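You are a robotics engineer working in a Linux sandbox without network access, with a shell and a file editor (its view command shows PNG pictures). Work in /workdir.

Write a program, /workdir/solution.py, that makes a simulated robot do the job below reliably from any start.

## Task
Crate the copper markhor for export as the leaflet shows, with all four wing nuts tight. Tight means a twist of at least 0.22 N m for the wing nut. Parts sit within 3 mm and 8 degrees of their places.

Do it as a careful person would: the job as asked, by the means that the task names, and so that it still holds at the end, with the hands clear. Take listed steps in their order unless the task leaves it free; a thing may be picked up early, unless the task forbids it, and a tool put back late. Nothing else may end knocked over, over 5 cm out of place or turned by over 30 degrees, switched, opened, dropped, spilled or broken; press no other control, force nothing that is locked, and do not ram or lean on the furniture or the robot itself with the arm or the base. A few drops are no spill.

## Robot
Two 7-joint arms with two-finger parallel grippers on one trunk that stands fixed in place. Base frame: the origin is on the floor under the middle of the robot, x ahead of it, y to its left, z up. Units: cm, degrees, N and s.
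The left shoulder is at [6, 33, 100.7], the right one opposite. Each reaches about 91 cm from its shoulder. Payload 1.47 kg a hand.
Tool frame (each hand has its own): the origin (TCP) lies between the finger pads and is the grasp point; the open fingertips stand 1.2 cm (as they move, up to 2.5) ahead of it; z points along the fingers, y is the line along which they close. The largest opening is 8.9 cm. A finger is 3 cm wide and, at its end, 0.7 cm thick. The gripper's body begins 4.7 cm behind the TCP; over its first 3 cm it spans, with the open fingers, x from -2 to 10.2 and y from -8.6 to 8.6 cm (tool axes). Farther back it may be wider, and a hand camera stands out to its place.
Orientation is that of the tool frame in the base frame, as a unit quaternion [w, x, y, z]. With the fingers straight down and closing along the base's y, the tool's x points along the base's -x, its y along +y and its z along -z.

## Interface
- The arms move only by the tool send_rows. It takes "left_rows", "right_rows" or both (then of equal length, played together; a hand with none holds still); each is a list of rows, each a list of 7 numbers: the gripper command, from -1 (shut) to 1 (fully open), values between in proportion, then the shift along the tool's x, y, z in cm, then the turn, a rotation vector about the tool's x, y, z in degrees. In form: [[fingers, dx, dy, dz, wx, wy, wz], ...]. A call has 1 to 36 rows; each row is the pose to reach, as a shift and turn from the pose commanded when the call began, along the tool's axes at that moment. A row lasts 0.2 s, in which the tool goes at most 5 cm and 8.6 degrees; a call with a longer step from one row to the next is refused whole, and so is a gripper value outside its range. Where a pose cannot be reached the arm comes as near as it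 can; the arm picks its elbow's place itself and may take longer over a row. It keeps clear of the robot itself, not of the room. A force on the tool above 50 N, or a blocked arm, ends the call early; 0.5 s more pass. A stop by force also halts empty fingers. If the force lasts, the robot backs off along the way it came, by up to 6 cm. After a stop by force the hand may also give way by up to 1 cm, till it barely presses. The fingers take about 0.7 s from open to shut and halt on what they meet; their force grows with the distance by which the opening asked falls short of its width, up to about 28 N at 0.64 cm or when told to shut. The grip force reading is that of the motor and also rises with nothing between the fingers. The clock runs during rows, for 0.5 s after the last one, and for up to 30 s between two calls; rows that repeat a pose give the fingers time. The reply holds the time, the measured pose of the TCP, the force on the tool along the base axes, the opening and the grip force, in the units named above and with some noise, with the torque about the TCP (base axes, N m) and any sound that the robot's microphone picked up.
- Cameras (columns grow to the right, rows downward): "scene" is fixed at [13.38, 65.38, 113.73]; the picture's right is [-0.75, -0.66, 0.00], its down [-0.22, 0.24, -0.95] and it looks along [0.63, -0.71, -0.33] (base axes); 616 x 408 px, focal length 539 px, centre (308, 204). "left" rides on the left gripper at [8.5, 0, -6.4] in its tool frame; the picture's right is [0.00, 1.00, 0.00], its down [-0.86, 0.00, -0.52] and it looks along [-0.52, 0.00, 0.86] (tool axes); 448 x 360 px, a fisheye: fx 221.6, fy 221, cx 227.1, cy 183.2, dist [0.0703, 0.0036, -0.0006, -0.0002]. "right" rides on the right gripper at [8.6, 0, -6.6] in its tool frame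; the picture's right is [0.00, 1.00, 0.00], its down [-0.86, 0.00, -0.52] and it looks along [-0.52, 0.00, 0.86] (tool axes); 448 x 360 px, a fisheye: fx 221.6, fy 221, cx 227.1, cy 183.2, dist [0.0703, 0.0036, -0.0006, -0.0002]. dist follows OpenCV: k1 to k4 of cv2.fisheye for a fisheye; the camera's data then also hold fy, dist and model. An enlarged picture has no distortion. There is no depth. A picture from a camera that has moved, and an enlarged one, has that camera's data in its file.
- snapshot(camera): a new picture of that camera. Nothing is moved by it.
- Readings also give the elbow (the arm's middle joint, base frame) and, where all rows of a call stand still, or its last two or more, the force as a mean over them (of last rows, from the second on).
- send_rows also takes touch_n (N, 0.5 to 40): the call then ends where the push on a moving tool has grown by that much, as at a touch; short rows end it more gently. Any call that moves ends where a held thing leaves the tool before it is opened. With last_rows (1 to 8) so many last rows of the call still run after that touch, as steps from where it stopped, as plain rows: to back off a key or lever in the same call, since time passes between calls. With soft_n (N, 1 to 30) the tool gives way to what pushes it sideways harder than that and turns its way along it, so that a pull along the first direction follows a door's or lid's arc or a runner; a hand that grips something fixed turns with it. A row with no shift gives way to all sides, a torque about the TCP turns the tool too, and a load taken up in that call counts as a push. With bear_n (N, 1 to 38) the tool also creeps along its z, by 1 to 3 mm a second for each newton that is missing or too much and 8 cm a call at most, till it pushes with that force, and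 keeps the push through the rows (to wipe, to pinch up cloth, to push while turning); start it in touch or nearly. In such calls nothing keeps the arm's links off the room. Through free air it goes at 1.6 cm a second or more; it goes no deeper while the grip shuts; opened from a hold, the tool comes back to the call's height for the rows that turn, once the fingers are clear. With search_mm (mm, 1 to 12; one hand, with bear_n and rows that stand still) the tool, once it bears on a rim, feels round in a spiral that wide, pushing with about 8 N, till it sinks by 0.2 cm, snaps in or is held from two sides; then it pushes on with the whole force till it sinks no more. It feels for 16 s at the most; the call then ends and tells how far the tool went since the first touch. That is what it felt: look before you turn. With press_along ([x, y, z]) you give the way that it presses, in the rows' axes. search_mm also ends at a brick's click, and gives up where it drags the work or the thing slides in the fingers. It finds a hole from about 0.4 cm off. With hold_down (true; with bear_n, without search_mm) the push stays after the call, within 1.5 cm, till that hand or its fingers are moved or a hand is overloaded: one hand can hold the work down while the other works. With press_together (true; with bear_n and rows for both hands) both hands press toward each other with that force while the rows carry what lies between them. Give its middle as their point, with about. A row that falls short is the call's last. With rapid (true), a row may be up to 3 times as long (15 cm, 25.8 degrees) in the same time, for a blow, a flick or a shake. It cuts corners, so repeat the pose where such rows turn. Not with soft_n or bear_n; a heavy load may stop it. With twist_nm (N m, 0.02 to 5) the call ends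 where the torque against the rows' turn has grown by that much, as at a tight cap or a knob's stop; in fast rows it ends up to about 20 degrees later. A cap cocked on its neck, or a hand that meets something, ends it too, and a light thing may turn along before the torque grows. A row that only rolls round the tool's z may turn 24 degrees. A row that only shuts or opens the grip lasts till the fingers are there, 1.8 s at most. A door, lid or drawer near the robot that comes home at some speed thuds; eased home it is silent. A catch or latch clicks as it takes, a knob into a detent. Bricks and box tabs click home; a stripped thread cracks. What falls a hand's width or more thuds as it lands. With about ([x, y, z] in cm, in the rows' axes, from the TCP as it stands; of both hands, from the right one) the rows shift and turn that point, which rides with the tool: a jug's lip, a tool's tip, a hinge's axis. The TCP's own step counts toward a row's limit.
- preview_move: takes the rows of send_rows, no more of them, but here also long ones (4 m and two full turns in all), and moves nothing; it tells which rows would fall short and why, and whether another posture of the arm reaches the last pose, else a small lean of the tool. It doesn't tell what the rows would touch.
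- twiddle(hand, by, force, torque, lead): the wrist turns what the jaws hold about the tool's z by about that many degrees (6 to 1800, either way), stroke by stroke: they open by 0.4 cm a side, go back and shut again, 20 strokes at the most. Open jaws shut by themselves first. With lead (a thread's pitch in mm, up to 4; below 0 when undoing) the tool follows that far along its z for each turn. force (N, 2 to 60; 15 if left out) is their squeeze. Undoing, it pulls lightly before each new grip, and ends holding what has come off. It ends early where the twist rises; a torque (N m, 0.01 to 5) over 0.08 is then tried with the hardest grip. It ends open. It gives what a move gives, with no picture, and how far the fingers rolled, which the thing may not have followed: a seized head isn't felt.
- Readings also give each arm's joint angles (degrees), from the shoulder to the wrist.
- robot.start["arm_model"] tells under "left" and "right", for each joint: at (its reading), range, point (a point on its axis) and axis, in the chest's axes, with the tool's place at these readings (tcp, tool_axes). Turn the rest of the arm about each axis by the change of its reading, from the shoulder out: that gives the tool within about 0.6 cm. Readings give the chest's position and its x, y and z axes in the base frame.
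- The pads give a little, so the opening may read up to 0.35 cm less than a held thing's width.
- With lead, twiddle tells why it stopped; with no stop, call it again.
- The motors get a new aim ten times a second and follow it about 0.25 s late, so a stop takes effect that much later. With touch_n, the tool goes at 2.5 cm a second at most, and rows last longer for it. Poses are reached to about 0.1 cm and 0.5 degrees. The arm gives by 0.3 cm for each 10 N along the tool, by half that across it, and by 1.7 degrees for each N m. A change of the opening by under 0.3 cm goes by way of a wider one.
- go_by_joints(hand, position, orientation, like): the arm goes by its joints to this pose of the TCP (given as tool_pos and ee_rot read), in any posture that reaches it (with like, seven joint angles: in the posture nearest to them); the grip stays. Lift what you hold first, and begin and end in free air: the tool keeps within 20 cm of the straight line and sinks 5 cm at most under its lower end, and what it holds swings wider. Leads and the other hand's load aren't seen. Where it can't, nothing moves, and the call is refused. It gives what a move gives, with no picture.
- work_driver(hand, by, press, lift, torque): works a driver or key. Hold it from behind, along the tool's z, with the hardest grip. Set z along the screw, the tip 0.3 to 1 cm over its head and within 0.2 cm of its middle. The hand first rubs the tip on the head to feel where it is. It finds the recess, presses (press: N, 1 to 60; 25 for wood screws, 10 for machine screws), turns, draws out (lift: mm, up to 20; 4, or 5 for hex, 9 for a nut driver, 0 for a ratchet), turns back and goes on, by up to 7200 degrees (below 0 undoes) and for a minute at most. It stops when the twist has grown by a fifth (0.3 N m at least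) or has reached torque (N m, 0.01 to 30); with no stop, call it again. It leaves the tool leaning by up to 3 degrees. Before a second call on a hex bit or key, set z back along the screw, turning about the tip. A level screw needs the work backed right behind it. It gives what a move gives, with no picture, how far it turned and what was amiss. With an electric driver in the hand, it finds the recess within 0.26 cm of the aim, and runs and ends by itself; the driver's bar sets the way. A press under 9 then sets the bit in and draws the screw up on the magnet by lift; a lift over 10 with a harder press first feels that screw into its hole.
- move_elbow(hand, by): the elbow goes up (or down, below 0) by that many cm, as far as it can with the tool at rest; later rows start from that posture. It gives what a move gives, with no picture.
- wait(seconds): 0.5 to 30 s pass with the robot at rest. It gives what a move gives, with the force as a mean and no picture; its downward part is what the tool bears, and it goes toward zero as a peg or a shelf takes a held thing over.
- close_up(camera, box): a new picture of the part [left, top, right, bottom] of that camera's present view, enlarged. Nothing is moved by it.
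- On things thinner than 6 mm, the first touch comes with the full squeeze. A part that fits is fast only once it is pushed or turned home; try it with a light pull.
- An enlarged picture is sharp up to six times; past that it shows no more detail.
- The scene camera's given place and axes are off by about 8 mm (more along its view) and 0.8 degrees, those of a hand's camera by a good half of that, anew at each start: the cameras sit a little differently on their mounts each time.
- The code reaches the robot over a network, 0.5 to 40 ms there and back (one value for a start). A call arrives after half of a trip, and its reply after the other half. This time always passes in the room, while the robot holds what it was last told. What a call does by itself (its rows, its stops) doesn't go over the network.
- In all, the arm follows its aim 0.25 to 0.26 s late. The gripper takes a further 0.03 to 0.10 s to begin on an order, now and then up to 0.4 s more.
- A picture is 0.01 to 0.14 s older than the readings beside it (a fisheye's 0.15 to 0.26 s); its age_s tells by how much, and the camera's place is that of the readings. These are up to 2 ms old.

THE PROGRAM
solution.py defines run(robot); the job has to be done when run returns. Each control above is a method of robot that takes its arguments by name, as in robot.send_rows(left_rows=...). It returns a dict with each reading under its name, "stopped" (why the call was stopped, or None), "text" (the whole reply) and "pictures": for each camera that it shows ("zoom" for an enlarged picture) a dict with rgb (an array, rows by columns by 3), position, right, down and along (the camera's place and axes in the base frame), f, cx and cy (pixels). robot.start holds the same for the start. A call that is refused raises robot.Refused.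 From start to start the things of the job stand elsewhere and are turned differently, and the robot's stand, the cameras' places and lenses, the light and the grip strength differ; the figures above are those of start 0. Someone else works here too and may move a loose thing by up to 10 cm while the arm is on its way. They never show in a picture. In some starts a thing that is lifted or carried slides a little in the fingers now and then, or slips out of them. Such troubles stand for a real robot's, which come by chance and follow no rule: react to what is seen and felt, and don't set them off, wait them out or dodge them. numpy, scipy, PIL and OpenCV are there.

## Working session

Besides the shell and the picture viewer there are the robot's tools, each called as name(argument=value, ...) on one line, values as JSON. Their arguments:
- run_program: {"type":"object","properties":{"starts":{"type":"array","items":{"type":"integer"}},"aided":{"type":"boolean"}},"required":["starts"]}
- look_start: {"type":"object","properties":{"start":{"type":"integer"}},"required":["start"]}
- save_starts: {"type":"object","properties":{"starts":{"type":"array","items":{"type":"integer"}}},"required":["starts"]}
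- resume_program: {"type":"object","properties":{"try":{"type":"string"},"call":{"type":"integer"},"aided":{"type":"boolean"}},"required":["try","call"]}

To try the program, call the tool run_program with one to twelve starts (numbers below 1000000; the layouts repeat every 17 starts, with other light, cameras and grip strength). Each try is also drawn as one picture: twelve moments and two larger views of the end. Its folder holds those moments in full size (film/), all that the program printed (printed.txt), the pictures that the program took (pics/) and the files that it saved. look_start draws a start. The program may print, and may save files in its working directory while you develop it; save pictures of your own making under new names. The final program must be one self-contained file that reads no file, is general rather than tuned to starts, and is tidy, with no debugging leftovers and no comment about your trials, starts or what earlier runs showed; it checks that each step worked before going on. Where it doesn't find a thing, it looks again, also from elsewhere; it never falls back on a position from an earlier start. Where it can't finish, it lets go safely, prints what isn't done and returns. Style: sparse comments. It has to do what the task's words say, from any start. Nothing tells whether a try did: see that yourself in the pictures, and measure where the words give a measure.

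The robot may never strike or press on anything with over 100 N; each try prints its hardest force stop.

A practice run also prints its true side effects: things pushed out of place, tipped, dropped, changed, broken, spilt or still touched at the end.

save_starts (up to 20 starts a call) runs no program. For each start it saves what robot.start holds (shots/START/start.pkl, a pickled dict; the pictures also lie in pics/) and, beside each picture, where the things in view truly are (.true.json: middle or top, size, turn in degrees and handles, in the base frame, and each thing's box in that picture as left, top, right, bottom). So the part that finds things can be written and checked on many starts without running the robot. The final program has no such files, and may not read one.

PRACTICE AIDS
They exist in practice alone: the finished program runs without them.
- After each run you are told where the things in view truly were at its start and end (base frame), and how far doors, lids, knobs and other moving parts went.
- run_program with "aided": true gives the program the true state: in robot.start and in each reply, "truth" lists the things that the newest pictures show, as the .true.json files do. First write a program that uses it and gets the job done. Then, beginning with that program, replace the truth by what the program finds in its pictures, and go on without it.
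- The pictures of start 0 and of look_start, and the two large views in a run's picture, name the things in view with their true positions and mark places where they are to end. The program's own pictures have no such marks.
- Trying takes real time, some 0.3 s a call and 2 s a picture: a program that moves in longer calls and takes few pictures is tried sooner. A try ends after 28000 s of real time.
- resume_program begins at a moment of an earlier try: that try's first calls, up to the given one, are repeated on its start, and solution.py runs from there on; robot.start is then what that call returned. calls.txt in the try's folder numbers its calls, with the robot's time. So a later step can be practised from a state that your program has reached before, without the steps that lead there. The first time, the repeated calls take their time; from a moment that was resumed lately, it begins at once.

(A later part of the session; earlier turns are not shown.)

```bash
cd /workdir; cat src/e_arm.py src/f_bench.py
```

```text
# ---------------------------------------------------------------- the robot

OPEN = 8.88
ARM_SPAN, WRIST_BACK, WRIST_ASIDE = 64.88, 24.7, 7.6


def fingertip(width):
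    """How far the fingertips stand ahead of the TCP."""
    return 2.5 - 5.5 * (1 - np.sqrt(1 - ((width / 2 - 0.82) / 5.5) ** 2))


def gripper_boxes(width, margin=0.0):
    """The gripper in its tool frame, grown by the margin everywhere but between the pads."""
    w, tip = width / 2 + 1.3 * margin, fingertip(width)
    rows = [[-2.5, 2.5, -5.2, 5.2, -14, -4.7], [-3.7, 3.7, -4.8, 4.8, -24, -9], [-5.8, -3, -1.5, 1.5, -12, -7.5]]
    for i in SIGNS:
        rows += [[-1.5, 1.5, i * w, i * (w + 0.7), tip - 5, tip],
                 [-1.1, 1.1, i * w, i * (w + 1.35), tip - 5, tip - 1.3],
                 [-1.6, 1.6, i * w, i * (w + 1.6), tip - 7, tip - 3.9],
                 [-0.9, 0.9, i * w, i * (w + 3.2), tip - 7, tip - 4.7],
                 [-0.9, 0.9, i * w, i * (5.2 + 0.8 * w), tip - 9.5, tip - 5.7]]
    return as_boxes(rows) + [-margin, margin]


def hand_boxes(width):
    """The gripper with its camera."""
    return np.r_[gripper_boxes(width), as_boxes([[7.3, 10.6, -1.7, 1.7, -10.5, -6], [3, 8, -0.8, 0.8, -13, -8.3]])]


class Camera:
    def __init__(self, arm):
        self.arm, self.rig, self.name = arm, arm.rig, arm.side
        self.error, self.gain = np.eye(4), np.ones(3, np.float32)
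        self.wide = View(self.rig.robot.start["pictures"][self.name], self, [])
        self.mount = inverse(arm.pose) @ self.wide.given

    def take(self, points=None):
        """A picture, enlarged around the points."""
        box = None
        if points is not None:
            size = np.array(self.wide.image.shape[1::-1])
            uv = np.clip(self.wide.pixels(points, self.arm.pose @ self.mount @ self.error), 0, size)
            side = np.clip(np.ptp(uv, axis=0).max() + 16, 70, None)
            if side < 270:
                corner = np.clip((uv.min(0) + uv.max(0) - side) / 2, 0, size - side)
                box = [int(v) for v in (*corner, *(corner + side))]
        reply = self.rig.robot.close_up(camera=self.name, box=box) if box else self.rig.robot.snapshot(camera=self.name)
        screens = [(gripper_boxes(arm.width, 0.2), arm.pose) for arm in self.rig.arms.values()]
        view = View(reply["pictures"]["zoom" if box else self.name], self, screens)
        view.given = moved(view.given, self.arm.offset)
        return view


class Arm:
    def __init__(self, rig, side):
        self.rig, self.side, self.grip, self.offset = rig, side, 1.0, np.zeros(3)
        self.sign = 1 if side == "left" else -1
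        self.model = rig.reading["arm_model"][side]
        self.chest = pose(rig.reading["chest position"])
        self.chest[:3, :3] = np.array(rig.reading["chest axes"]).T
        self.shoulder = apply(self.chest, self.model["point"][1])
        self.camera = Camera(self)

    def read(self, name):
        return np.array(self.rig.reading[f"{self.side}_{name}"], float)

    @property
    def pose(self):
        T = pose(self.read("tool_pos") + self.offset)
        T[:3, :3] = Rotation.from_quat(np.roll(self.read("ee_rot"), -1)).as_matrix()
        return T

    @property
    def width(self):
        return float(self.read("gripper_width"))

    def bearing(self, point):
        return np.degrees(np.arctan2(point[1] - self.shoulder[1], point[0] - self.shoulder[0]))

    def roll(self, T):
        return wrap(yaw_of(T) - self.bearing(T[:3, 3]))

    def spare(self, T):
        """How much reach is left at this pose of the tool."""
        way = T[:3, 3] - WRIST_BACK * T[:3, 2] - self.shoulder
        ahead = way @ T[:3, 2]
        return ARM_SPAN - np.hypot(ahead, norm(way - ahead * T[:3, 2]) - WRIST_ASIDE)

    def can_take(self, T, rise):
        """Whether the hand can work at this pose and rise from it."""
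        return tilt_of(T) > 117 and abs(self.roll(T)) < 150 and min(self.spare(T), self.spare(lifted(T, rise))) > 0.8

    def posture(self, goal):
        """Joint angles for the pose, with the elbow up and the arm untwisted."""
        M = self.model
        goal = inverse(self.chest) @ goal
        facing = np.degrees(np.arctan2(goal[1, 3] - M["point"][1][1], goal[0, 3] - M["point"][1][0]))
        q = np.array([-self.sign * facing, 30, 0, 90, 0, 55, self.sign * wrap(yaw_of(goal) - facing)])
        for it in range(60):
            T, axes, points = np.eye(4), [], []
            for axis, point, angle in zip(unit(np.array(M["axis"])), np.array(M["point"]), q - M["at"]):
                axes.append(T[:3, :3] @ axis)
                points.append(apply(T, point))
                T = T @ pose(point, axis * angle) @ pose(-point)
            T = T @ pose(M["tcp"])
            T[:3, :3] = T[:3, :3] @ np.array(M["tool_axes"]).T
            miss = np.r_[goal[:3, 3] - T[:3, 3], 20 * np.radians(turn_of(goal @ inverse(T)))]
            J = np.r_[np.cross(axes, T[:3, 3] - np.array(points)).T, 20 * np.array(axes).T]
            K = J.T @ np.linalg.inv(J @ J.T + 0.5 * np.eye(6))
            untwist = -np.radians(q) * [0, 0, 0.3, 0, 0.1, 0, 0] * (it < 45)
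            step = K @ miss + untwist - K @ J @ untwist
            q = q + np.degrees(step * min(1, 0.3 / max(abs(step).max(), 1e-9)))
        return q

    def reachable(self, T, spare=0.8):
        while self.spare(T) < spare:
            T = moved(T, unit(self.shoulder - T[:3, 3]) * [0.3, 0.3, 0])
        return T

    def between(self, A, B, shifted, turned):
        """A pose on the way from A to B, rolled the way round that the wrist allows."""
        yaw = self.roll(B) - self.roll(A) + self.bearing(B[:3, 3]) - self.bearing(A[:3, 3])
        rest = turn_of(inverse(flat(yaw=yaw) @ A) @ B)
        T = flat(yaw=yaw * turned) @ A @ pose(turn=rest * turned)
        T[:3, 3] = A[:3, 3] + (B - A)[:3, 3] * shifted
        return T

    def send(self, rows, **options):
        stopped = self.rig.call("send_rows", **{f"{self.side}_rows": rows}, **options)
        if stopped and "left the tool" in stopped:
            raise Trouble(f"something slipped out of the {self.side} hand")
        return stopped

    def follow(self, way, speed=4.0, still=0, **options):
        """Moves through poses that lie close together, with a soft start and end; tells if it was stopped."""
        way = [self.pose, *way]
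        steps = [inverse(A) @ B for A, B in zip(way, way[1:])]
        effort = np.cumsum([0] + [max(norm(S[:3, 3]), norm(turn_of(S)) / 2) / speed + 1e-6 for S in steps])
        calls = int(effort[-1] / min(22, 80 / speed)) + 1
        count = int(1.5 * effort[-1] / calls) + 1
        t = np.arange(1, count + 1) / count
        for call in range(calls):
            back, rows = inverse(self.pose), []
            for at in np.interp((call + t * t * (3 - 2 * t)) / calls * effort[-1], effort, range(len(way))):
                k = min(int(at), len(steps) - 1)
                S = back @ way[k] @ pose(steps[k][:3, 3] * (at - k), turn_of(steps[k]) * (at - k))
                rows.append([self.grip, *S[:3, 3].tolist(), *turn_of(S).tolist()])
            if self.send(rows + rows[-1:] * still, **options):
                return True
        return False

    def go(self, goal, speed=4.0, **options):
        now = self.pose
        return self.follow([self.between(now, goal, s, s) for s in np.linspace(0.05, 1, 20)], speed, **options)

    def arrived(self, goal):
        if apart(self.pose, goal) > 1 or norm(turn_of(inverse(goal) @ self.pose)) > 4:
            raise Trouble(f"the {self.side} arm did not get where it was sent")

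    def travel(self, goal, speed=4.0):
        self.go(goal, speed)
        self.arrived(goal)

    def push(self, goal, force):
        """Moves gently till something resists twice over; gives the distance that is left."""
        way = unit((self.pose - goal)[:3, 3])
        for _ in range(6):
            before = self.pose
            if not self.go(goal, 2, touch_n=force) or apart(self.pose, before) < 0.6 or apart(self.pose, goal) < 0.6:
                break
        return (self.pose - goal)[:3, 3] @ way

    def feel_in(self, force, search):
        """Feels round for the way down; tells whether the tool sank."""
        before = self.pose
        self.send([[self.grip] + [0] * 6] * 3, bear_n=force, search_mm=search, press_along=(-before[2, :3]).tolist())
        note("felt", (self.pose - before)[:3, 3], self.read("contact_force"))  #D
        return self.pose[2, 3] < before[2, 3] - 0.2

    def spin(self, angle, step, **options):
        """Rolls the tool about its own axis; tells if it was stopped."""
        count = int(np.ceil(abs(angle) / step))
        return self.send([[self.grip, 0, 0, 0, 0, 0, angle * (k + 1) / count] for k in range(count)], **options)

    def twist(self):
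        """The torque that resists a clockwise turn, as the mean of a few readings."""
        readings = [self.read("wrist_torque")[2]]
        for _ in range(2):
            self.rig.rest()
            readings.append(self.read("wrist_torque")[2])
        return np.mean(readings)

    def swing(self, goal):
        """A move by the joints, through free air."""
        quat = np.roll(Rotation.from_matrix(goal[:3, :3]).as_quat(), 1)
        try:
            self.rig.call("go_by_joints", hand=self.side, position=goal[:3, 3].tolist(),
                          orientation=quat.tolist(), like=self.posture(goal).tolist())
        except self.rig.robot.Refused:
            self.go(goal)
        self.arrived(goal)

    def settle(self, goal, point=(0, 0, 0), within=0.04):
        """Small corrections till the point, which rides with the tool, is where the goal has it."""
        for _ in range(5):
            if norm((apply(self.pose, point) - apply(goal, point))[:2]) < within and apart(self.pose, goal) < 0.3:
                break
            self.go(goal, 1.5, still=1)

    def jaws(self, width):
        """Sets the opening; 0 grips."""
        grip = float(np.clip(2 * width / OPEN - 1, -1, 1))
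        if grip != self.grip:
            self.grip = grip
            self.send([[grip, 0, 0, 0, 0, 0, 0]])

    def viewpoint(self, point, distance, azimuth, tilt=31, lean=0):
        """The tool pose from which the hand's camera looks at the point."""
        T = pointing(azimuth, tilt, lean)
        return moved(T, np.array(point) - apply(T @ self.camera.mount, (0, 0, distance)))


class Rig:
    def __init__(self, robot):
        self.robot, self.reading = robot, robot.start
        self.arms = {side: Arm(self, side) for side in ("left", "right")}

    def call(self, name, **arguments):
        self.reading = getattr(self.robot, name)(**arguments)
        return self.reading["stopped"]

    def rest(self):
        self.call("wait", seconds=0.5)


# ---------------------------------------------------------------- finding things

MARKHOR_REST = pose((0, 0, 2.0)) @ inverse(pose(turn=(5.66, 3.03, 0)))
COUNTS = {"lid": 1, "foam": 1, "markhor": 1, "post": 4, "long slat": 4, "short slat": 4, "wing nut": 4}
LEAST_SCORE = {"pallet": 0.25, "lid": 0.3, "foam": 0.3, "markhor": 0.5, "post": 0.3, "long slat": 0.48,
               "short slat": 0.5, "wing nut": 0.12}
CELL = {"wing nut": 0.1, "lid": 0.3, "markhor": 0.25}
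STANDPOINTS = (-0.45, 0.2), (0.35, 0.2), (0, -0.45), (0, 0.7), (-0.7, -0.5), (0.6, -0.5)
FREE = 0.6, 0.6, 0.6, 8, 8, 8


def level_slack(T):
    """The freedom of a thing that rests on something, in its own axes."""
    R = abs(T[:3, :3].T)
    return np.r_[R @ (0.6, 0.6, 0.05), R @ (0, 0, 5)]


def standing(kind):
    return MARKHOR_REST if kind == "markhor" else np.eye(4)


def ways_to_lie(kind):
    """Poses in which a part may end after a fall: on the table, on other things or leaning on them."""
    floors = {"foam": (0, FLOOR), "markhor": (0, FLOOR, 3.6), "post": (0, FLOOR), "lid": (0, 1.2, LID_TOP),
              "wing nut": (0, LID_TOP)}.get(kind, (0, FLOOR, FLOOR + TIER))
    fallen = {"post": [((0, 90, 0), floor) for floor in (0, 2.4, 4)] + [((0, 60, 0), 0)],
              "wing nut": [((90, 0, 0), floor) for floor in floors]}.get(kind, [])
    if "slat" in kind:
        fallen = [((90, 0, 0), floor) for floor in (0, 0.9, 2.4, 3.7, 6.5)] + [((45, 0, 0), 0), ((89, 10, -10), 0)]
    return [lifted(standing(kind), floor) for floor in floors] + [SHAPES[kind].resting(*way) for way in fallen]


class Bench:
    """What stands where, and the looking that finds it out."""

    def __init__(self, robot):
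        self.rig = Rig(robot)
        self.left, self.right = self.rig.arms["left"], self.rig.arms["right"]
        self.table = self.crate = self.bias = None
        self.loose, self.built = [], []

    def other(self, arm):
        return self.right if arm is self.left else self.left

    def nearer_arm(self, point):
        return min(self.left, self.right, key=lambda arm: norm(arm.shoulder[:2] - point[:2]))

    def things(self, but=None):
        fitted = [Thing(kind, self.crate @ place) for kind, place in self.built]
        return [t for t in (Thing("pallet", self.crate), *fitted, *self.loose) if t is not but]

    def missing(self, kind):
        return COUNTS[kind] - sum(t.kind == kind for t in self.things())

    def screens(self, near, but=None):
        return [(t.shape.boxes, t.pose) for t in self.things(but) if apart(t.pose, near) < 22]

    def aloft(self, arm, T):
        """The pose, raised so that the hand is clear of everything on the table."""
        lowest = apply(T, corners_of(hand_boxes(OPEN)))[:, 2].min()
        return arm.reachable(lifted(T, max(self.table + 17 - lowest, 0)))

    def rise(self, arm):
        high = self.aloft(arm, arm.pose)
        if high[2, 3] > arm.pose[2, 3] + 1:
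            arm.travel(high)

    def park(self, arm):
        """Out of the way, with the hand's camera on the middle of the table."""
        rest = moved(pointing(125 * arm.sign, -35), arm.shoulder + [32, 0, 0])
        if apart(arm.pose, rest) > 2:
            if self.table:
                self.rise(arm)
            arm.swing(rest)
            arm.jaws(OPEN)

    def fly(self, arm, goal, opening=OPEN):
        """Takes the empty hand to the pose, by way of free air."""
        self.rise(arm)
        high = self.aloft(arm, goal)
        arm.swing(high)
        arm.jaws(opening)
        if apart(high, goal) > 0.1:
            arm.travel(goal)

    def look(self, arm, point, distance, azimuth=0, tilt=31, lean=0):
        self.park(self.other(arm))
        self.fly(arm, self.aloft(arm, arm.viewpoint(point, distance, azimuth, tilt, lean)) if self.built else
                 arm.reachable(arm.viewpoint(point, distance, azimuth, tilt, lean)))
        self.rig.rest()

    def find_pallet(self):
        """Finds the pallet and the table's height."""
        self.park(self.left)
        arm, views = self.right, []
        for x, y in (66, -12), (54, 2), (74, -28), (70, 10):
            arm.swing(moved(pointing(0, 31), (x, y, arm.shoulder[2])))
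            self.rig.rest()
            views.append(arm.camera.take())
            if len(views) < 2:
                continue
            chart = Chart(views, (72, -4), (26, 30), 0.3)
            found = [chart.candidates("pallet", flat(z=z), 1)[0] for z in arm.shoulder[2] - np.arange(21, 33, 1.5)]
            score, T = max(found, key=lambda one: one[0])
            note("pallet", score, T)  #D
            if score > LEAST_SCORE["pallet"]:
                self.table, self.crate = T[2, 3], flat(*T[:3, 3], wrap(yaw_of(T), 180))
                return
        raise Trouble("the pallet was not found")

    def calibrate(self, arm):
        """Learns from the pallet how the hand's camera sits, and its colours; gives the pallet's pose."""
        pallet, views = SHAPES["pallet"], []
        for azimuth, tilt, lean in (0, 31, 0), (0, 52, 0), (-50, 35, 0), (50, 20, -22), (-20, 45, 15), (25, 40, 0):
            self.look(arm, apply(self.crate, (0, 0, 3)), 28, arm.sign * azimuth, tilt, arm.sign * lean)
            views.append(arm.camera.take(apply(self.crate, 0.8 * pallet.corners)))
            if len(views) < 4:
                continue
            arm.camera.error, T = np.eye(4), self.crate
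            for reach in 1.3, 0.4:
                T, shares = fit(pallet, T, views, (1, 1, 1, 0, 0, 2), reach, mount=(0.6, 0.6, 1, 0.6, 0.6, 0.6))
            note("calibrate", arm.side, T, shares, arm.camera.error)  #D
            if shares.mean() > 0.75:
                deck = apply(T, np.dstack([*np.mgrid[-4:5, -6:7], np.full((9, 13), FLOOR)]))
                colour = np.median(views[0].sample(views[0].pixels(deck)).reshape(-1, 3), 0)
                arm.camera.gain = arm.camera.gain * np.float32([185, 158, 98]) / colour
                return T
        raise Trouble(f"the {arm.side} camera could not be set up on the pallet")

    def overlaps(self, thing, axes=3):
        """Whether the thing would lie in a known one or, with two axes, over it."""
        inner = apply(thing.pose, thing.shape.inner)
        gaps = np.min([other.gap(inner, axes) for other in self.things(thing)], 0)
        return np.mean(gaps < (0.2 if axes == 3 else 0.5)) > 0.3

    def overview(self, arm, middle, half, standpoints):
        views = []
        for dx, dy in standpoints:
            self.look(arm, (middle[0] + dx * half[0], middle[1] + arm.sign * dy * half[1], self.table), 36)
            views.append(arm.camera.take())
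        return views

    def survey(self, arm, kinds, middle, half):
        """Adds the parts of these kinds that stand in the area."""
        views = []
        for standpoints in STANDPOINTS[:3], STANDPOINTS[3:]:
            if any(self.missing(kind) for kind in kinds):
                views += self.overview(arm, middle, half, standpoints)
            for kind in filter(self.missing, kinds):
                chart = Chart(views, middle, half, CELL.get(kind, 0.15))
                for score, T in chart.candidates(kind, lifted(standing(kind), self.table), 18):
                    thing = Thing(kind, T)
                    if score > LEAST_SCORE[kind] and self.missing(kind) and not self.overlaps(thing, 2):
                        thing.pose, shares = fit(thing.shape, T, views, level_slack(T), 0.4)
                        note("found", kind, score, shares.mean(), thing.pose)  #D
                        if shares.mean() > 0.36:
                            self.loose.append(thing)

    def guesses(self, views, kind, middle, half):
        """Unknown parts of the kind that the views may show, however they lie, with their worth; the best first."""
        chart, found = Chart(views, middle[:2], half, CELL.get(kind, 0.15)), []
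        for rest in ways_to_lie(kind):
            things = (Thing(kind, T, True) for score, T in chart.candidates(kind, lifted(rest, self.table), 14)
                      if score > LEAST_SCORE[kind] / 2)
            for thing in itertools.islice(itertools.filterfalse(self.overlaps, things), 3):
                screens = self.screens(thing.pose)
                thing.pose, shares = fit(thing.shape, thing.pose, views, FREE, 0.7, screens)
                lowest = apply(thing.pose, thing.shape.hull[:, :3])[:, 2].min()
                if lowest > self.table - 0.6 and len(shares) > 1 and not self.overlaps(thing):
                    purity = np.mean([view.purity(thing.shape, thing.pose, screens) for view in views])
                    found.append((shares.mean() * min(purity + 0.3, 1), thing))
        return sorted(found, key=lambda guess: -guess[0])

    def examine(self, arm, guess):
        """Looks closely where a part seems to be, and adds what is there."""
        middle, views = guess.middle, []
        around = middle + (norm(np.ptp(guess.shape.bounds, axis=0)) / 2 + 1.5) * np.r_[np.eye(3), -np.eye(3)]
        for azimuth, tilt, lean in (0, 31, 0), (0, 58, 0), (35, 35, 22):
            self.look(arm, middle, 27, arm.bearing(middle) + arm.sign * azimuth, tilt, arm.sign * lean)
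            views.append(arm.camera.take(around))
        for worth, thing in self.guesses(views, guess.kind, middle, np.ptp(around, axis=0)[:2] / 2 + 2)[:1]:
            note("examine", thing.kind, worth, thing.middle, tilt_of(thing.pose))  #D
            [show(view, thing.kind, thing.pose, tag=str(k)) for k, view in enumerate(views[:2])]  #D
            if worth > 0.5:
                self.loose.append(thing)

    def hunt(self, point):
        """Looks round the point for what has moved or is missing."""
        arm, half = self.nearer_arm(point), (20, 20)
        views = self.overview(arm, point, half, STANDPOINTS[:3])
        for thing in [t for t in self.loose if norm(t.middle[:2] - point[:2]) < 18]:
            T, shares = fit(thing.shape, thing.pose, views, level_slack(thing.pose), 0.4, self.screens(thing.pose, thing))
            if shares.max() < 0.5:
                note("gone", thing.kind, shares, thing.middle)  #D
                self.loose.remove(thing)
        for kind in filter(self.missing, COUNTS):
            seen = []
            for worth, guess in self.guesses(views, kind, point, half):
                fresh = all(norm(guess.middle - middle) > 2 for middle in seen) and not self.overlaps(guess)
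                if worth > 0.3 and fresh and len(seen) < 3 and self.missing(kind):
                    note("guess", kind, worth, guess.middle, tilt_of(guess.pose))  #D
                    seen.append(guess.middle)
                    self.examine(arm, guess)

    def check(self, arm, thing, slack):
        """Measures a loose part from where the hand is, and so sees that it is still there."""
        self.rig.rest()
        view = arm.camera.take(apply(thing.pose, thing.shape.corners))
        T, (share,) = fit(thing.shape, thing.pose, [view], slack, 0.6, self.screens(thing.pose, thing))
        note("check", thing.kind, share, inverse(thing.pose) @ T)  #D
        show(view, thing.kind, T)  #D
        if share < 0.55:
            raise Trouble(f"the {thing.kind} is not where it was")
        thing.pose = T

    def fit_crate(self, arm, slack, before=None, others=()):
        shape = SHAPES["pallet"]
        for kind, place in self.built:
            if kind not in ("markhor", "wing nut"):
                shape = shape.joined(SHAPES[kind], place, seen=kind in ("post", "lid"))
        view = arm.camera.take(apply(self.crate, shape.corners))
        screens = [(before.shape.boxes, before.pose)] if before else []
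        T, share = refit(shape, self.crate, [view], slack, 0.55, screens, others)
        note("crate", arm.side, share, T)  #D
        show(view, shape, T, screens)  #D
        if share < 0.42:
            raise Trouble("the crate is not where it was")
        return T

    def level(self, T):
        """The crate's pose as it stands on the table."""
        return flat(*T[:2, 3], np.clip(T[2, 3], self.table - 0.12, self.table + 0.12), yaw_of(T))

    def look_at_crate(self, arm):
        """Measures the crate from above, where it may also have moved or sit on something."""
        middle = apply(self.crate, (0, 0, 4))
        self.look(arm, middle, 28, tilt=38)
        try:
            T = self.fit_crate(arm, (0.5, 0.5, 0.3, 1, 1, 2))
        except Trouble:
            chart = Chart(self.overview(arm, middle, (20, 20), STANDPOINTS[:3]), middle[:2], (22, 22), 0.3)
            closed = any(kind == "lid" for kind, _ in self.built)
            kind, place = ("lid", flat(0, 0, LID_SEAT, 90)) if closed else ("pallet", np.eye(4))
            T = chart.candidates(kind, lifted(place, self.table), 1)[0][1] @ inverse(place)
            yaw = yaw_of(self.crate)
            self.crate = flat(*T[:3, 3], yaw + wrap(yaw_of(T) - yaw, 180))
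            self.look(arm, apply(self.crate, (0, 0, 4)), 28, tilt=38)
            T = self.fit_crate(arm, (0.5, 0.5, 0.3, 1, 1, 2))
        self.crate = T
        if SHAPES["pallet"].misfit(T, self.level(T))[1] < 0.35:
            self.crate = self.level(T)
            self.measure_crate(arm)

    def measure_crate(self, arm, before=None):
        self.crate = self.level(self.fit_crate(arm, (0.5, 0.5, 0.1, 0, 0, 2), before))

    def watch(self, arm, thing=None):
        """Measures the crate from both hands, and so how their cameras differ; the lid hides it from close by."""
        seen = self.fit_crate(self.other(arm), (0.5,) * 6, thing)
        if thing and thing.kind in ("lid", "wing nut"):
            self.crate = self.level(self.bias @ seen)
        else:
            self.measure_crate(arm, thing)
            self.bias = self.crate @ inverse(seen)

    def both_views(self, arm, thing):
        """Pictures of a part at the crate from the hand at work and from the parked one."""
        self.rig.rest()
        self.watch(arm, thing)
        views = [hand.camera.take(apply(thing.pose, thing.shape.corners)) for hand in (arm, self.other(arm))]
        views[1].given = self.bias @ views[1].given
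        return views
```

```bash
cd /workdir; cat src/g_hands.py src/h_job.py src/z_dev.py
```

```text
# ---------------------------------------------------------------- handling things

class Grip:
    """The tool's pose in a thing's axes. With a skew, the thing tips into the jaws as they shut."""

    def __init__(self, arm, point, width, tilt=0, cost=0, spread=1.2, azimuth=0, lean=0, skew=np.eye(4)):
        self.arm, self.width, self.opening, self.cost = arm, width, min(width + spread, OPEN), cost
        self.hold = moved(pointing(azimuth, tilt, lean), point) @ pose((0, 0, -fingertip(width)))
        self.skew = skew


class Handler(Bench):
    def obstacles(self, but):
        return np.concatenate([np.c_[apply(t.pose, t.shape.hull[:, :3]), t.shape.hull[:, 3]] for t in self.things(but)])

    def room(self, tool, width, balls):
        """The gap between the hand and the obstacles, at this pose and on its way there."""
        boxes = hand_boxes(width)
        gap = apply(tool, corners_of(boxes))[:, 2].min() - self.table + 0.3
        for T in *(lifted(tool, rise) for rise in (0, 1.5, 3, 5)), tool @ pose((0, 0, -4)):
            points = apply(inverse(T), balls[:, :3])
            near = ((points > (-7, -9, -25)) & (points < (12, 9, 4.5))).all(1)
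            if near.any() and gap > -0.3:
                gap = min(gap, -(depth_in(points[near], boxes) + balls[near, 3]).max())
        return gap

    def choose(self, thing, grips, goals, rise=2):
        """The best of the grips, and of the goals for the thing; turns its axes to suit the grip."""
        best, balls = (-np.inf, None), self.obstacles(thing)
        for grip in sorted(grips, key=lambda grip: grip.cost):
            if 0.7 - grip.cost <= best[0]:
                break
            arm = grip.arm
            for turn in thing.shape.turns:
                start = thing.pose @ turn @ grip.skew @ grip.hold
                if not arm.can_take(start, 3):
                    continue
                room = self.room(start, grip.opening, balls)
                for goal in goals:
                    end = goal @ grip.hold
                    if room - grip.cost > best[0] and room > -0.1 and arm.can_take(end, rise):
                        least = min(room, self.room(end, grip.width + 0.8, balls) + 0.2, 0.7)
                        merit = least - grip.cost - (abs(arm.roll(start)) + abs(arm.roll(end))) / 3000
                        if least > -0.1 and merit > best[0]:
                            best = merit, (turn, grip, goal)
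        if best[1] is None:
            raise Trouble(f"there is no way to grip the {thing.kind}")
        turn, grip, goal = best[1]
        note("choose", thing.kind, grip.arm.side, grip.skew @ grip.hold, goal, best[0] + grip.cost)  #D
        thing.pose = thing.pose @ turn
        return grip, goal

    def pick(self, thing, grip):
        """Grips the thing and lifts it."""
        arm, hold = grip.arm, grip.skew @ grip.hold
        self.park(self.other(arm))
        self.fly(arm, arm.reachable(thing.pose @ hold @ pose((0, 0, -6))), grip.opening)
        if not self.check(arm, thing):
            raise Trouble(f"the {thing.kind} is not where it was")
        goal = thing.pose @ hold
        before = goal @ pose((0, 0, -3))
        arm.travel(before)
        arm.settle(before, within=0.1)
        if arm.push(goal, 5) > 0.3:
            raise Trouble(f"the fingers met something at the {thing.kind}")
        arm.jaws(0)
        note("gripped", thing.kind, arm.width, inverse(goal) @ arm.pose, arm.read("contact_force"))  #D
        if not abs(arm.width - grip.width) < 0.15 + 0.1 * grip.width:
            raise Trouble(f"the {thing.kind} was not gripped")
        self.held, self.hold = thing, inverse(thing.pose @ grip.skew) @ arm.pose
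        arm.travel(arm.reachable(lifted(arm.pose, 2.2)), 1.5)

    def carry(self, arm, goal):
        """Takes the held thing to the goal, no higher than it has to go."""
        thing, end = self.held, goal @ self.hold
        if norm((arm.pose - end)[:2, 3]) < 1 and norm(turn_of(inverse(end) @ arm.pose)) < 10:
            return arm.travel(end)
        load = np.r_[apply(inverse(self.hold), thing.shape.hull[:, :3]), corners_of(hand_boxes(arm.width))]
        balls, way, needs = self.obstacles(thing), [], []
        tree = cKDTree(balls[:, :2])
        for s in np.linspace(0, 1, 41):
            T = arm.between(arm.pose, end, s, max(s - 0.25, 0) / 0.75)
            T[2, 3] = self.table + 2.2 - (apply(T, load)[:, 2].min() - T[2, 3])
            for _ in range(2):
                T = arm.reachable(T)
                points = apply(T, load)
                pairs = tree.sparse_distance_matrix(cKDTree(points[:, :2]), 2.5, output_type="ndarray")
                T = lifted(T, np.max(balls[pairs["i"], 2:].sum(1) + 1.3 - points[pairs["j"], 2], initial=0))
            way.append(T)
            needs.append(T[2, 3])
        needs = maximum_filter1d([max(needs[0], arm.pose[2, 3]), *needs[1:-1], max(needs[-1], end[2, 3])], 3)
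        heights = np.minimum(np.maximum.accumulate(needs), np.maximum.accumulate(needs[::-1])[::-1])
        way = [arm.reachable(lifted(T, z - T[2, 3])) for T, z in zip(way, heights)]
        note("carry", heights[::8] - self.table - self.hold[2, 3])  #D
        if way[0][2, 3] > arm.pose[2, 3] + 0.3:
            arm.travel(way[0])
        arm.follow(way)
        arm.arrived(way[-1])
        if apart(arm.pose, end) > 0.3:
            arm.travel(end)

    def measure_held(self, arm, slack):
        """Measures the crate, and how the tool now sits on the thing that it holds."""
        thing = self.held
        thing.pose = guess = arm.pose @ inverse(self.hold)
        views = self.both_views(arm, thing)
        T, share = refit(thing.shape, guess, views, slack, 0.55, self.screens(guess, thing))
        note("held", thing.kind, share, inverse(guess) @ T, arm.width)  #D
        [show(view, thing.kind, T) for view in views]  #D
        if share < 0.4:
            raise Trouble(f"the {thing.kind} is not seen in the hand")
        thing.pose, self.hold = T, inverse(T) @ arm.pose

    def release(self, arm, opening):
        self.held.pose, self.held = arm.pose @ inverse(self.hold), None
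        arm.jaws(opening)
        arm.travel(lifted(arm.pose, 3), 1.5)

    def seat(self, arm, place, entry, slack, force=5):
        """Lowers the held thing to its place; from the entry height on it has to fit closely."""
        kind = self.held.kind
        for _ in range(4):
            self.carry(arm, lifted(self.crate @ place, entry + 0.8))
            self.measure_held(arm, slack)
            goal = self.crate @ place @ self.hold
            top = lifted(goal, entry)
            arm.settle(lifted(top, 0.4), inverse(self.hold)[:3, 3])
            note("aim", ((arm.pose - top) @ inverse(self.hold))[:3, 3], turn_of(arm.pose @ inverse(top)))  #D
            for _ in range(3):
                left = arm.push(lifted(goal, -0.5), force) - 0.5
                note("down", arm.pose[:3, 3] - goal[:3, 3], arm.read("contact_force"))  #D
                if left < 0.2 or left < 0.6 and arm.push(lifted(goal, -0.5), 2 * force) < 0.85:
                    return
                if left < 0.6 or entry < 1.2 or not arm.feel_in(3, 3):
                    break
            arm.travel(lifted(arm.pose, top[2, 3] + 0.8 - arm.pose[2, 3]), 2)
        raise Trouble(f"the {kind} does not go into its place")

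    def confirm(self, arm, thing, place):
        """Looks whether the thing sits in its place, and counts it as built."""
        views = self.both_views(arm, thing)
        goal = self.crate @ place
        T, share = fit(thing.shape, goal, views, (0.3, 0.3, 0.5, 3, 3, 3), 0.5, self.screens(goal, thing))
        note("confirm", thing.kind, share, inverse(goal) @ T)  #D
        [show(view, thing.kind, T, self.screens(goal, thing)) for view in views]  #D
        self.loose.remove(thing)
        self.built.append((thing.kind, place))


# ---------------------------------------------------------------- the job

FOAM_PLACE = flat(0, 0, FLOOR)
MARKHOR_PLACE = flat(0, -0.58, 5.6)


class Job(Handler):
    def look_round(self):
        self.find_pallet()
        self.crate = self.home = self.calibrate(self.right)
        self.table = self.crate[2, 3]
        x, y = self.crate[:2, 3]
        self.survey(self.right, ("foam", "markhor"), x - 15, y, (14, 24))
        self.survey(self.right, ("lid", "wing nut"), x - 3, y - 28, (24, 22))
        self.left.offset = (self.crate - self.calibrate(self.left))[:3, 3]
        self.survey(self.left, ("post", "long slat", "short slat"), x - 3, y + 27, (26, 22))

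    def nearest(self, kind):
        self.wanted = min((t for t in self.loose if t.kind == kind), key=lambda t: apart(t.pose, self.crate))
        return self.wanted

    def lay_foam(self):
        foam = self.nearest("foam")
        grips = [Grip(self.right, (x, 0, 0.4 + 1.5 * sine(tilt)), 5.6, tilt, abs(x - 0.4) / 20 + tilt / 200, 1.0)
                 for x in np.arange(-3.5, 4, 0.5) for tilt in (10, 16, 22, 28)]
        grip, _ = self.choose(foam, grips, [self.crate @ FOAM_PLACE])
        self.pick(foam, grip)
        self.seat(grip.arm, FOAM_PLACE, 1.0, (0.5, 0.1, 0.5, 0.5, 5, 0.5), 4)
        self.release(grip.arm, 6.6)
        self.confirm(grip.arm, foam, FOAM_PLACE)

    def lay_markhor(self):
        goat = self.nearest("markhor")
        grips = [Grip(self.right, (-1.95, 4.37, -0.96 + 1.5 * sine(tilt)), 6.5, tilt, abs(tilt - 16) / 100, 1.3)
                 for tilt in (10, 16, 22)]
        grip, _ = self.choose(goat, grips, [self.crate @ MARKHOR_PLACE])
        self.pick(goat, grip)
        self.seat(grip.arm, MARKHOR_PLACE, 1.0, (0.5, 0.5, 0.5, 8, 8, 8), 2.5)
        self.release(grip.arm, 7.5)
        self.confirm(grip.arm, goat, MARKHOR_PLACE)

    def move_both(self, shift, count, **options):
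        t = np.arange(1, count + 1) / count
        rows = {f"{arm.side}_rows": [[arm.grip, *map(float, np.array(shift) @ arm.pose[:3, :3] * s), 0, 0, 0]
                                     for s in t * t * (3 - 2 * t)] for arm in (self.left, self.right)}
        return self.rig.call("send_rows", **rows, **options)

    def draw_near(self):
        """Lifts the pallet out of its cleats by two rods and sets it down within easy reach."""
        grips = Grip(self.left, (-ROD_X, ROD_Y, 6.5), 0.6, azimuth=-10), Grip(self.right, (ROD_X, -ROD_Y, 7), 0.6, 22, azimuth=14)
        goals = {}
        for grip in grips:
            self.look_at_crate(grip.arm)
            goals[grip.arm] = self.crate @ grip.hold
        for arm in self.right, self.left:
            self.fly(arm, goals[arm], 3)
            arm.settle(goals[arm], within=0.08)
        self.left.grip = self.right.grip = -1
        self.move_both((0, 0, 0), 1)
        note("rods", self.left.width, self.right.width, self.left.read("contact_force"), self.right.read("contact_force"))
        self.move_both((0, 0, 1.3), 5)
        self.move_both((-18.2, 0, 0), 18)
        note("near", self.left.width, self.right.width, self.left.read("contact_force"), self.right.read("contact_force"))
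        self.move_both((0, 0, -1.3), 8)
        self.left.grip = self.right.grip = -0.3
        self.move_both((0, 0, 0), 1)
        self.move_both((0, 0, 7), 5)
        self.crate = moved(self.crate, (-18.2, 0, 0))
        self.look_at_crate(self.left)

    def set_post(self, corner):
        grips = [Grip(self.left, (0, 0, 5.2), 2.58, tilt, tilt / 200) for tilt in (0, 8, 15, 22, 30)]
        goals = [self.crate @ flat(*corner, FLOOR, turn) for turn in (0, 90, 180, 270)]
        post = self.nearest("post")
        grip, goal = self.choose(post, grips, goals, rise=10)
        arm, place = grip.arm, inverse(self.crate) @ goal
        self.pick(post, grip)
        self.seat(arm, place, ROD_TOP - FLOOR, (0.3, 0.1, 0.3, 1, 3, 1))
        self.release(arm, 3.6)
        self.confirm(arm, post, place)

    def set_slat(self, kind, place):
        slat = self.nearest(kind)
        half = slat.shape.bounds[1, 0]
        grips = [Grip(self.left, (x, 0, 1.7), 0.59, 0, (half - x) / 30 + abs(lean) / 50, 1.4 + abs(lean) / 40,
                      skew=pose((0, 0, 2.4), (lean, 0, 0)) @ pose((0, 0, -2.4)))
                 for x in np.arange(half - 3.2, 0, -0.5) for lean in range(-48, 49, 4)]
        goals = [self.crate @ place @ flat(yaw=turn) for turn in (0, 180)]
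        grip, goal = self.choose(slat, grips, goals, rise=8)
        arm, place = grip.arm, inverse(self.crate) @ goal
        self.pick(slat, grip)
        self.seat(arm, place, LID_SEAT - place[2, 3], (0.5, 0.2, 0.5, 3, 5, 1.5))
        self.release(arm, 1.4)
        self.confirm(arm, slat, place)

    def pull_lid(self, lid):
        """Draws the lid a little nearer, with the fingertips on its top."""
        arm = self.right
        way = unit((arm.shoulder - lid.middle) * [1, 1, 0])
        spot = apply(lid.pose, (0, 5.2 * np.sign(way @ lid.pose[:3, 1]), LID_THICK + 0.6))
        tool = moved(pointing(arm.bearing(spot), 24), spot) @ pose((0, 0, -fingertip(0)))
        self.park(self.left)
        self.fly(arm, lifted(tool, 1.5), 0)
        arm.push(lifted(tool, -0.6), 4)
        arm.go(moved(arm.pose, 6 * way), 1, bear_n=6, press_along=(-arm.pose[2, :3]).tolist())
        note("pulled", arm.pose[:3, 3] - tool[:3, 3], arm.read("contact_force"))  #D
        lid.pose = moved(lid.pose, 6 * way)
        self.find_again(lid)

    def set_lid(self):
        lid = self.nearest("lid")
        grips = [Grip(self.right, (3, 0, 1.1 + 1.5 * sine(abs(tilt)) + 2.0 * sine(abs(lean))), 2.72, tilt,
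                      abs(tilt) / 150 + abs(lean) / 40, 1.6, lean=lean)
                 for tilt in range(-30, 31, 10) for lean in range(-8, 9, 4)]
        goals = [self.crate @ flat(0, 0, LID_SEAT, turn) for turn in (90, -90)]
        for _ in range(3):
            try:
                grip, goal = self.choose(lid, grips, goals, rise=4)
                break
            except Trouble:
                self.pull_lid(lid)
                lid = self.nearest("lid")
        arm, place = grip.arm, inverse(self.crate) @ goal
        self.look_at_crate(arm)
        self.watch(arm)
        self.pick(lid, grip)
        self.seat(arm, place, ROD_TOP - LID_SEAT, (0.3, 0.1, 0.3, 2, 4, 1))
        self.release(arm, 4.3)
        self.confirm(arm, lid, place)

    def regrip_nut(self, arm, back, height):
        """Opens, rolls back, and grips again with the tool upright and its fingertips at the height."""
        arm.jaws(4.4)
        if back:
            arm.spin(-back, 20)
        goal = moved(pointing(yaw_of(arm.pose)), (*arm.pose[:2, 3], self.crate[2, 3] + height + fingertip(1.4)))
        if apart(arm.pose, goal) > 0.1 or tilt_of(arm.pose) < 179:
            arm.go(goal, 1.5, still=1)
        arm.jaws(0)

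    def set_nut(self, corner):
        arm, nut = self.right, self.nearest("wing nut")
        top = flat(*corner, ROD_TOP)
        facing = arm.bearing(apply(self.crate, top[:3, 3])) - yaw_of(self.crate)
        grips = [Grip(arm, (0, 0, 0.35), 1.41)]
        grip, goal = self.choose(nut, grips, [self.crate @ top @ flat(yaw=facing + 110)])
        self.pick(nut, grip)
        place = inverse(self.crate) @ goal
        self.carry(arm, lifted(goal, 0.6))
        self.measure_held(arm, (0.3, 0.1, 0.2, 0.5, 1.5, 8))
        goal = self.crate @ place @ self.hold
        arm.settle(lifted(goal, 0.3), inverse(self.hold)[:3, 3])

        def tell(what):
            note(what, arm.pose[:3, 3] - goal[:3, 3], arm.roll(arm.pose), arm.width, arm.read("contact_force"), arm.read("wrist_torque"))
        for _ in range(2):
            left = arm.push(lifted(goal, -0.9), 4)
            tell("touch")
            if left < 0.35:
                break
        else:
            arm.feel_in(3, 2)
        self.regrip_nut(arm, 0, 11.3)
        self.held = None
        for stroke in range(30):
            options = dict(bear_n=1.5) if stroke < 2 else {}
            stopped = arm.spin(max(arm.roll(arm.pose) + 70, 5), 15, twist_nm=0.15, **options)
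            tell("stroke")
            if stopped and self.tighten(arm):
                break
            if arm.roll(arm.pose) < -55:
                self.regrip_nut(arm, 180, 11.3 if stroke < 2 else 11.0)
        self.held = nut
        self.release(arm, 3)
        self.confirm(arm, nut, flat(*corner, LID_SEAT + LID_THICK, yaw_of(arm.pose) + 20 - yaw_of(self.crate)))

    def tighten(self, arm):
        hard = 0
        for _ in range(25):
            arm.spin(3, 1.5)
            twist = arm.read("wrist_torque")[2]
            if twist > 0.22:
                twist, hard = arm.twist(), hard + 1
            note("step", arm.roll(arm.pose), twist, arm.width)
            if twist > 0.32 or hard > 8 and twist > 0.26:
                return True
        return False

    def retighten(self, place):
        arm = self.right
        goals = [self.crate @ place @ flat(yaw=turn) @ Grip(arm, (0, 0, 0.5), 1.41).hold for turn in (0, 180)]
        goal = min(goals, key=lambda T: abs(arm.roll(T) - 20))
        self.fly(arm, lifted(goal, 4), 4.4)
        arm.travel(goal)
        arm.settle(goal, within=0.08)
        arm.jaws(0)
        note("again", arm.width)
        self.tighten(arm)
        arm.jaws(3)
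        arm.travel(lifted(arm.pose, 3))
        self.measure_crate(arm)

    def put_back(self):
        """Carries the crate by its handle back between the cleats."""
        arm = self.right
        self.look_at_crate(arm)
        grips = [Grip(arm, (0, 0, LID_SEAT + 1.1 + 1.5 * sine(tilt)), 2.72, tilt, azimuth=90, lean=lean)
                 for tilt in range(10, 36, 5) for lean in (0, 4, -4)]
        grip = next(grip for grip in grips if arm.can_take(self.home @ grip.hold, 5))
        note("back", grip.hold)
        goal = self.crate @ grip.hold
        self.fly(arm, goal @ pose((0, 0, -3)), 4.3)
        arm.settle(goal @ pose((0, 0, -3)), within=0.1)
        arm.push(goal, 5)
        arm.jaws(0)
        hold = inverse(self.crate) @ arm.pose
        arm.travel(lifted(arm.pose, 1.8), 1)
        note("lifted", arm.width, arm.read("contact_force"), arm.read("wrist_torque"))
        arm.travel(lifted(self.home @ hold, 1.8), 2)
        self.rig.rest()
        self.crate = arm.pose @ inverse(hold)
        T = self.fit_crate(arm, (0.5, 0.5, 0.5, 1, 1, 2))
        note("hangs", inverse(self.crate) @ T, inverse(self.crate) @ self.fit_crate(self.left, (0.5, 0.5, 0.5, 1, 1, 2)))
        hold = inverse(T) @ arm.pose
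        for x, y in (0, 0), (-1, 0), (1, 0), (0, -1), (0, 1), (-1, -1), (-1, 1), (1, -1), (1, 1):
            goal = self.home @ flat(0.25 * x, 0.25 * y) @ hold
            arm.settle(lifted(goal, 1.2), inverse(hold)[:3, 3], 0.08)
            left = arm.push(lifted(goal, -0.5), 12) - 0.5
            note("set", arm.pose[:3, 3] - goal[:3, 3], arm.read("contact_force"))
            if left < 0.3:
                break
        arm.jaws(4.3)
        arm.travel(arm.pose @ pose((0, 0, -4)), 1.5)
        self.crate = self.home
        self.look_at_crate(arm)
        note("home", inverse(self.home) @ self.crate)
        self.park(arm)

    def attempt(self, step, *arguments):
        for _ in range(3):
            try:
                step(*arguments)
                save_state(self)  #D
                return
            except Trouble as trouble:
                note("TROUBLE", trouble)  #D
                if self.held and "slipped" not in str(trouble):
                    raise
                self.find_again(self.wanted)

    def work(self):
        self.look_round()
        self.attempt(self.lay_foam)
        self.attempt(self.lay_markhor)
        self.draw_near()
        for corner in CORNERS[::-1]:
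            self.attempt(self.set_post, corner)
        for z in FLOOR, FLOOR + TIER:
            for side in SIGNS:
                self.attempt(self.set_slat, "long slat", flat(side * ROD_X, 0, z, 90))
            for side in SIGNS:
                self.attempt(self.set_slat, "short slat", flat(0, side * ROD_Y, z))
        self.attempt(self.set_lid)
        for corner in CORNERS:
            self.attempt(self.set_nut, corner)
        for kind, place in self.built[-4:]:
            self.retighten(place)
        self.put_back()


# DEV
import pickle, time as _time, os
_SHOTS=[]; _T0=_time.time(); _N=[0]
def _fmt(a):
    if isinstance(a,np.ndarray) and a.shape==(4,4): return '<%.2f %.2f %.2f|%.1f %.1f %.1f>'%(*a[:3,3],*turn_of(a))
    if isinstance(a,np.ndarray): return '['+' '.join('%.2f'%v for v in a.ravel())+']'
    if isinstance(a,(float,np.floating)): return '%.2f'%a
    return str(a)[:150]
def note(*a):
    with open('notes.txt','a') as f: print(_N[0],*map(_fmt,a),file=f)
def show(view,kind,T,screens=(),tag=''):
    im=np.clip(view.image*view.camera.gain,0,255).astype(np.uint8); S=SHAPES[kind] if isinstance(kind,str) else kind; kind=kind if isinstance(kind,str) else 'crate'
    X=apply(T,S.outline(apply(inverse(T),view.eye))[0]); X=X[view.shows(X,screens)]
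    for u in view.pixels(X): cv2.circle(im,tuple(int(v) for v in np.round(u*16)),11,(255,0,255),-1,cv2.LINE_AA,4)
    os.makedirs('show',exist_ok=True); cv2.imwrite('show/%04d_%s_%s.jpg'%(_N[0],kind.replace(' ',''),view.camera.name[0]+tag),im[...,::-1])
_take=Camera.take
def _take2(self,points=None):
    v=_take(self,points); os.makedirs('views',exist_ok=True)
    pickle.dump(dict(P=_LAST[0],name=self.name,error=self.error,gain=self.gain,screens=v.screens,given=v.given),open('views/%04d.pkl'%_N[0],'wb')); return v
Camera.take=_take2
_LAST=[None]
class _Proxy:
    def __init__(s,r,start): s.r=r; s.start=start; s.Refused=r.Refused
    def __getattr__(s,name):
        def f(**k):
            r=getattr(s.r,name)(**k); _N[0]+=1
            if r.get('pictures'): _LAST[0]=list(r['pictures'].values())[0]
            if r.get('truth'): s.truth=r['truth']
            if 'out of reach' in r['text']: note('  ~ out of reach')
            if (r.get('stopped') and 'by as much as was asked' not in r['stopped']) or 'sound' in r['text'].lower() or 'heard' in r['text'].lower(): note('  ~',(r.get('stopped') or '').split(';')[0][11:],[l for l in r['text'].split('\n') if 'sound' in l.lower() or 'heard' in l.lower()])
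            with open('texts.txt','a') as g: print(_N[0],name,{a:b for a,b in k.items() if 'rows' not in a},r['text'].replace('\n',' | '),file=g)
            return r
        return f
def save_state(job):
    st={k:v for k,v in job.__dict__.items() if k not in('rig','left','right','loose','wanted','held')}
    st['loose']=[(t.kind,t.pose) for t in job.loose]
    pickle.dump(dict(job=st,cams={k:(a.camera.error,a.camera.gain,a.offset) for k,a in job.rig.arms.items()},grips={k:a.grip for k,a in job.rig.arms.items()},reading={k:v for k,v in job.rig.reading.items() if k!='pictures'}),open('state_%d.pkl'%_N[0],'wb'))
    note('== state saved; real %.0f s, clock %.0f'%(_time.time()-_T0,job.rig.reading['clock']))
def make_job(robot,resume=None):
    if not resume:
        pickle.dump(robot.start,open('start.pkl','wb')); return Job(_Proxy(robot,robot.start))
    d,n=resume; start=pickle.load(open(f'/workdir/runs/{d}/start.pkl','rb')); pickle.dump(start,open('start.pkl','wb'))
    S=pickle.load(open(f'/workdir/runs/{d}/state_{n}.pkl','rb')); job=Job(_Proxy(robot,start)); _N[0]=n
    job.__dict__.update(S['job']); job.loose=[Thing(*t) for t in job.loose]; job.rig.reading=S['reading']
    for k,(e,g,o) in S['cams'].items(): a=job.rig.arms[k]; a.camera.error,a.camera.gain,a.offset=e,g,o
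    for k,g in S['grips'].items(): job.rig.arms[k].grip=g
    return job
def dev(f):
    import traceback
    try: f()
    except Exception as t:
        note('FAILED',type(t).__name__,t); print('FAILED',t); open('trace.txt','w').write(traceback.format_exc())
_DROP={'in':None,'p':0,'rng':np.random.default_rng(0),'left':0}
_send=Arm.send
def _send2(self,rows,**o):
    if _DROP['in'] is not None and _DROP.get('arm') is self:
        if self.grip>-1 or o: _DROP['in']=None
        elif _DROP['in']<len(rows):
            k=_DROP['in']; _DROP['in']=None; g=float(np.clip(2*(self.width+0.7)/OPEN-1,-1,1))
            rows=[list(r) for r in rows[:k+4]]
            for r in rows[k:]: r[0]=g
            self.rig.call('send_rows',**{f'{self.side}_rows':rows}); self.rig.call('send_rows',**{f'{self.side}_rows':[[g]+[0]*6]*2})
            note('FORCED DROP',self.pose); raise Trouble(f"something slipped out of the {self.side} hand")
        else: _DROP['in']-=len(rows)
    return _send(self,rows,**o)
Arm.send=_send2
def seed_of(robot): return int(robot.start['pictures']['scene']['rgb'].sum())
```

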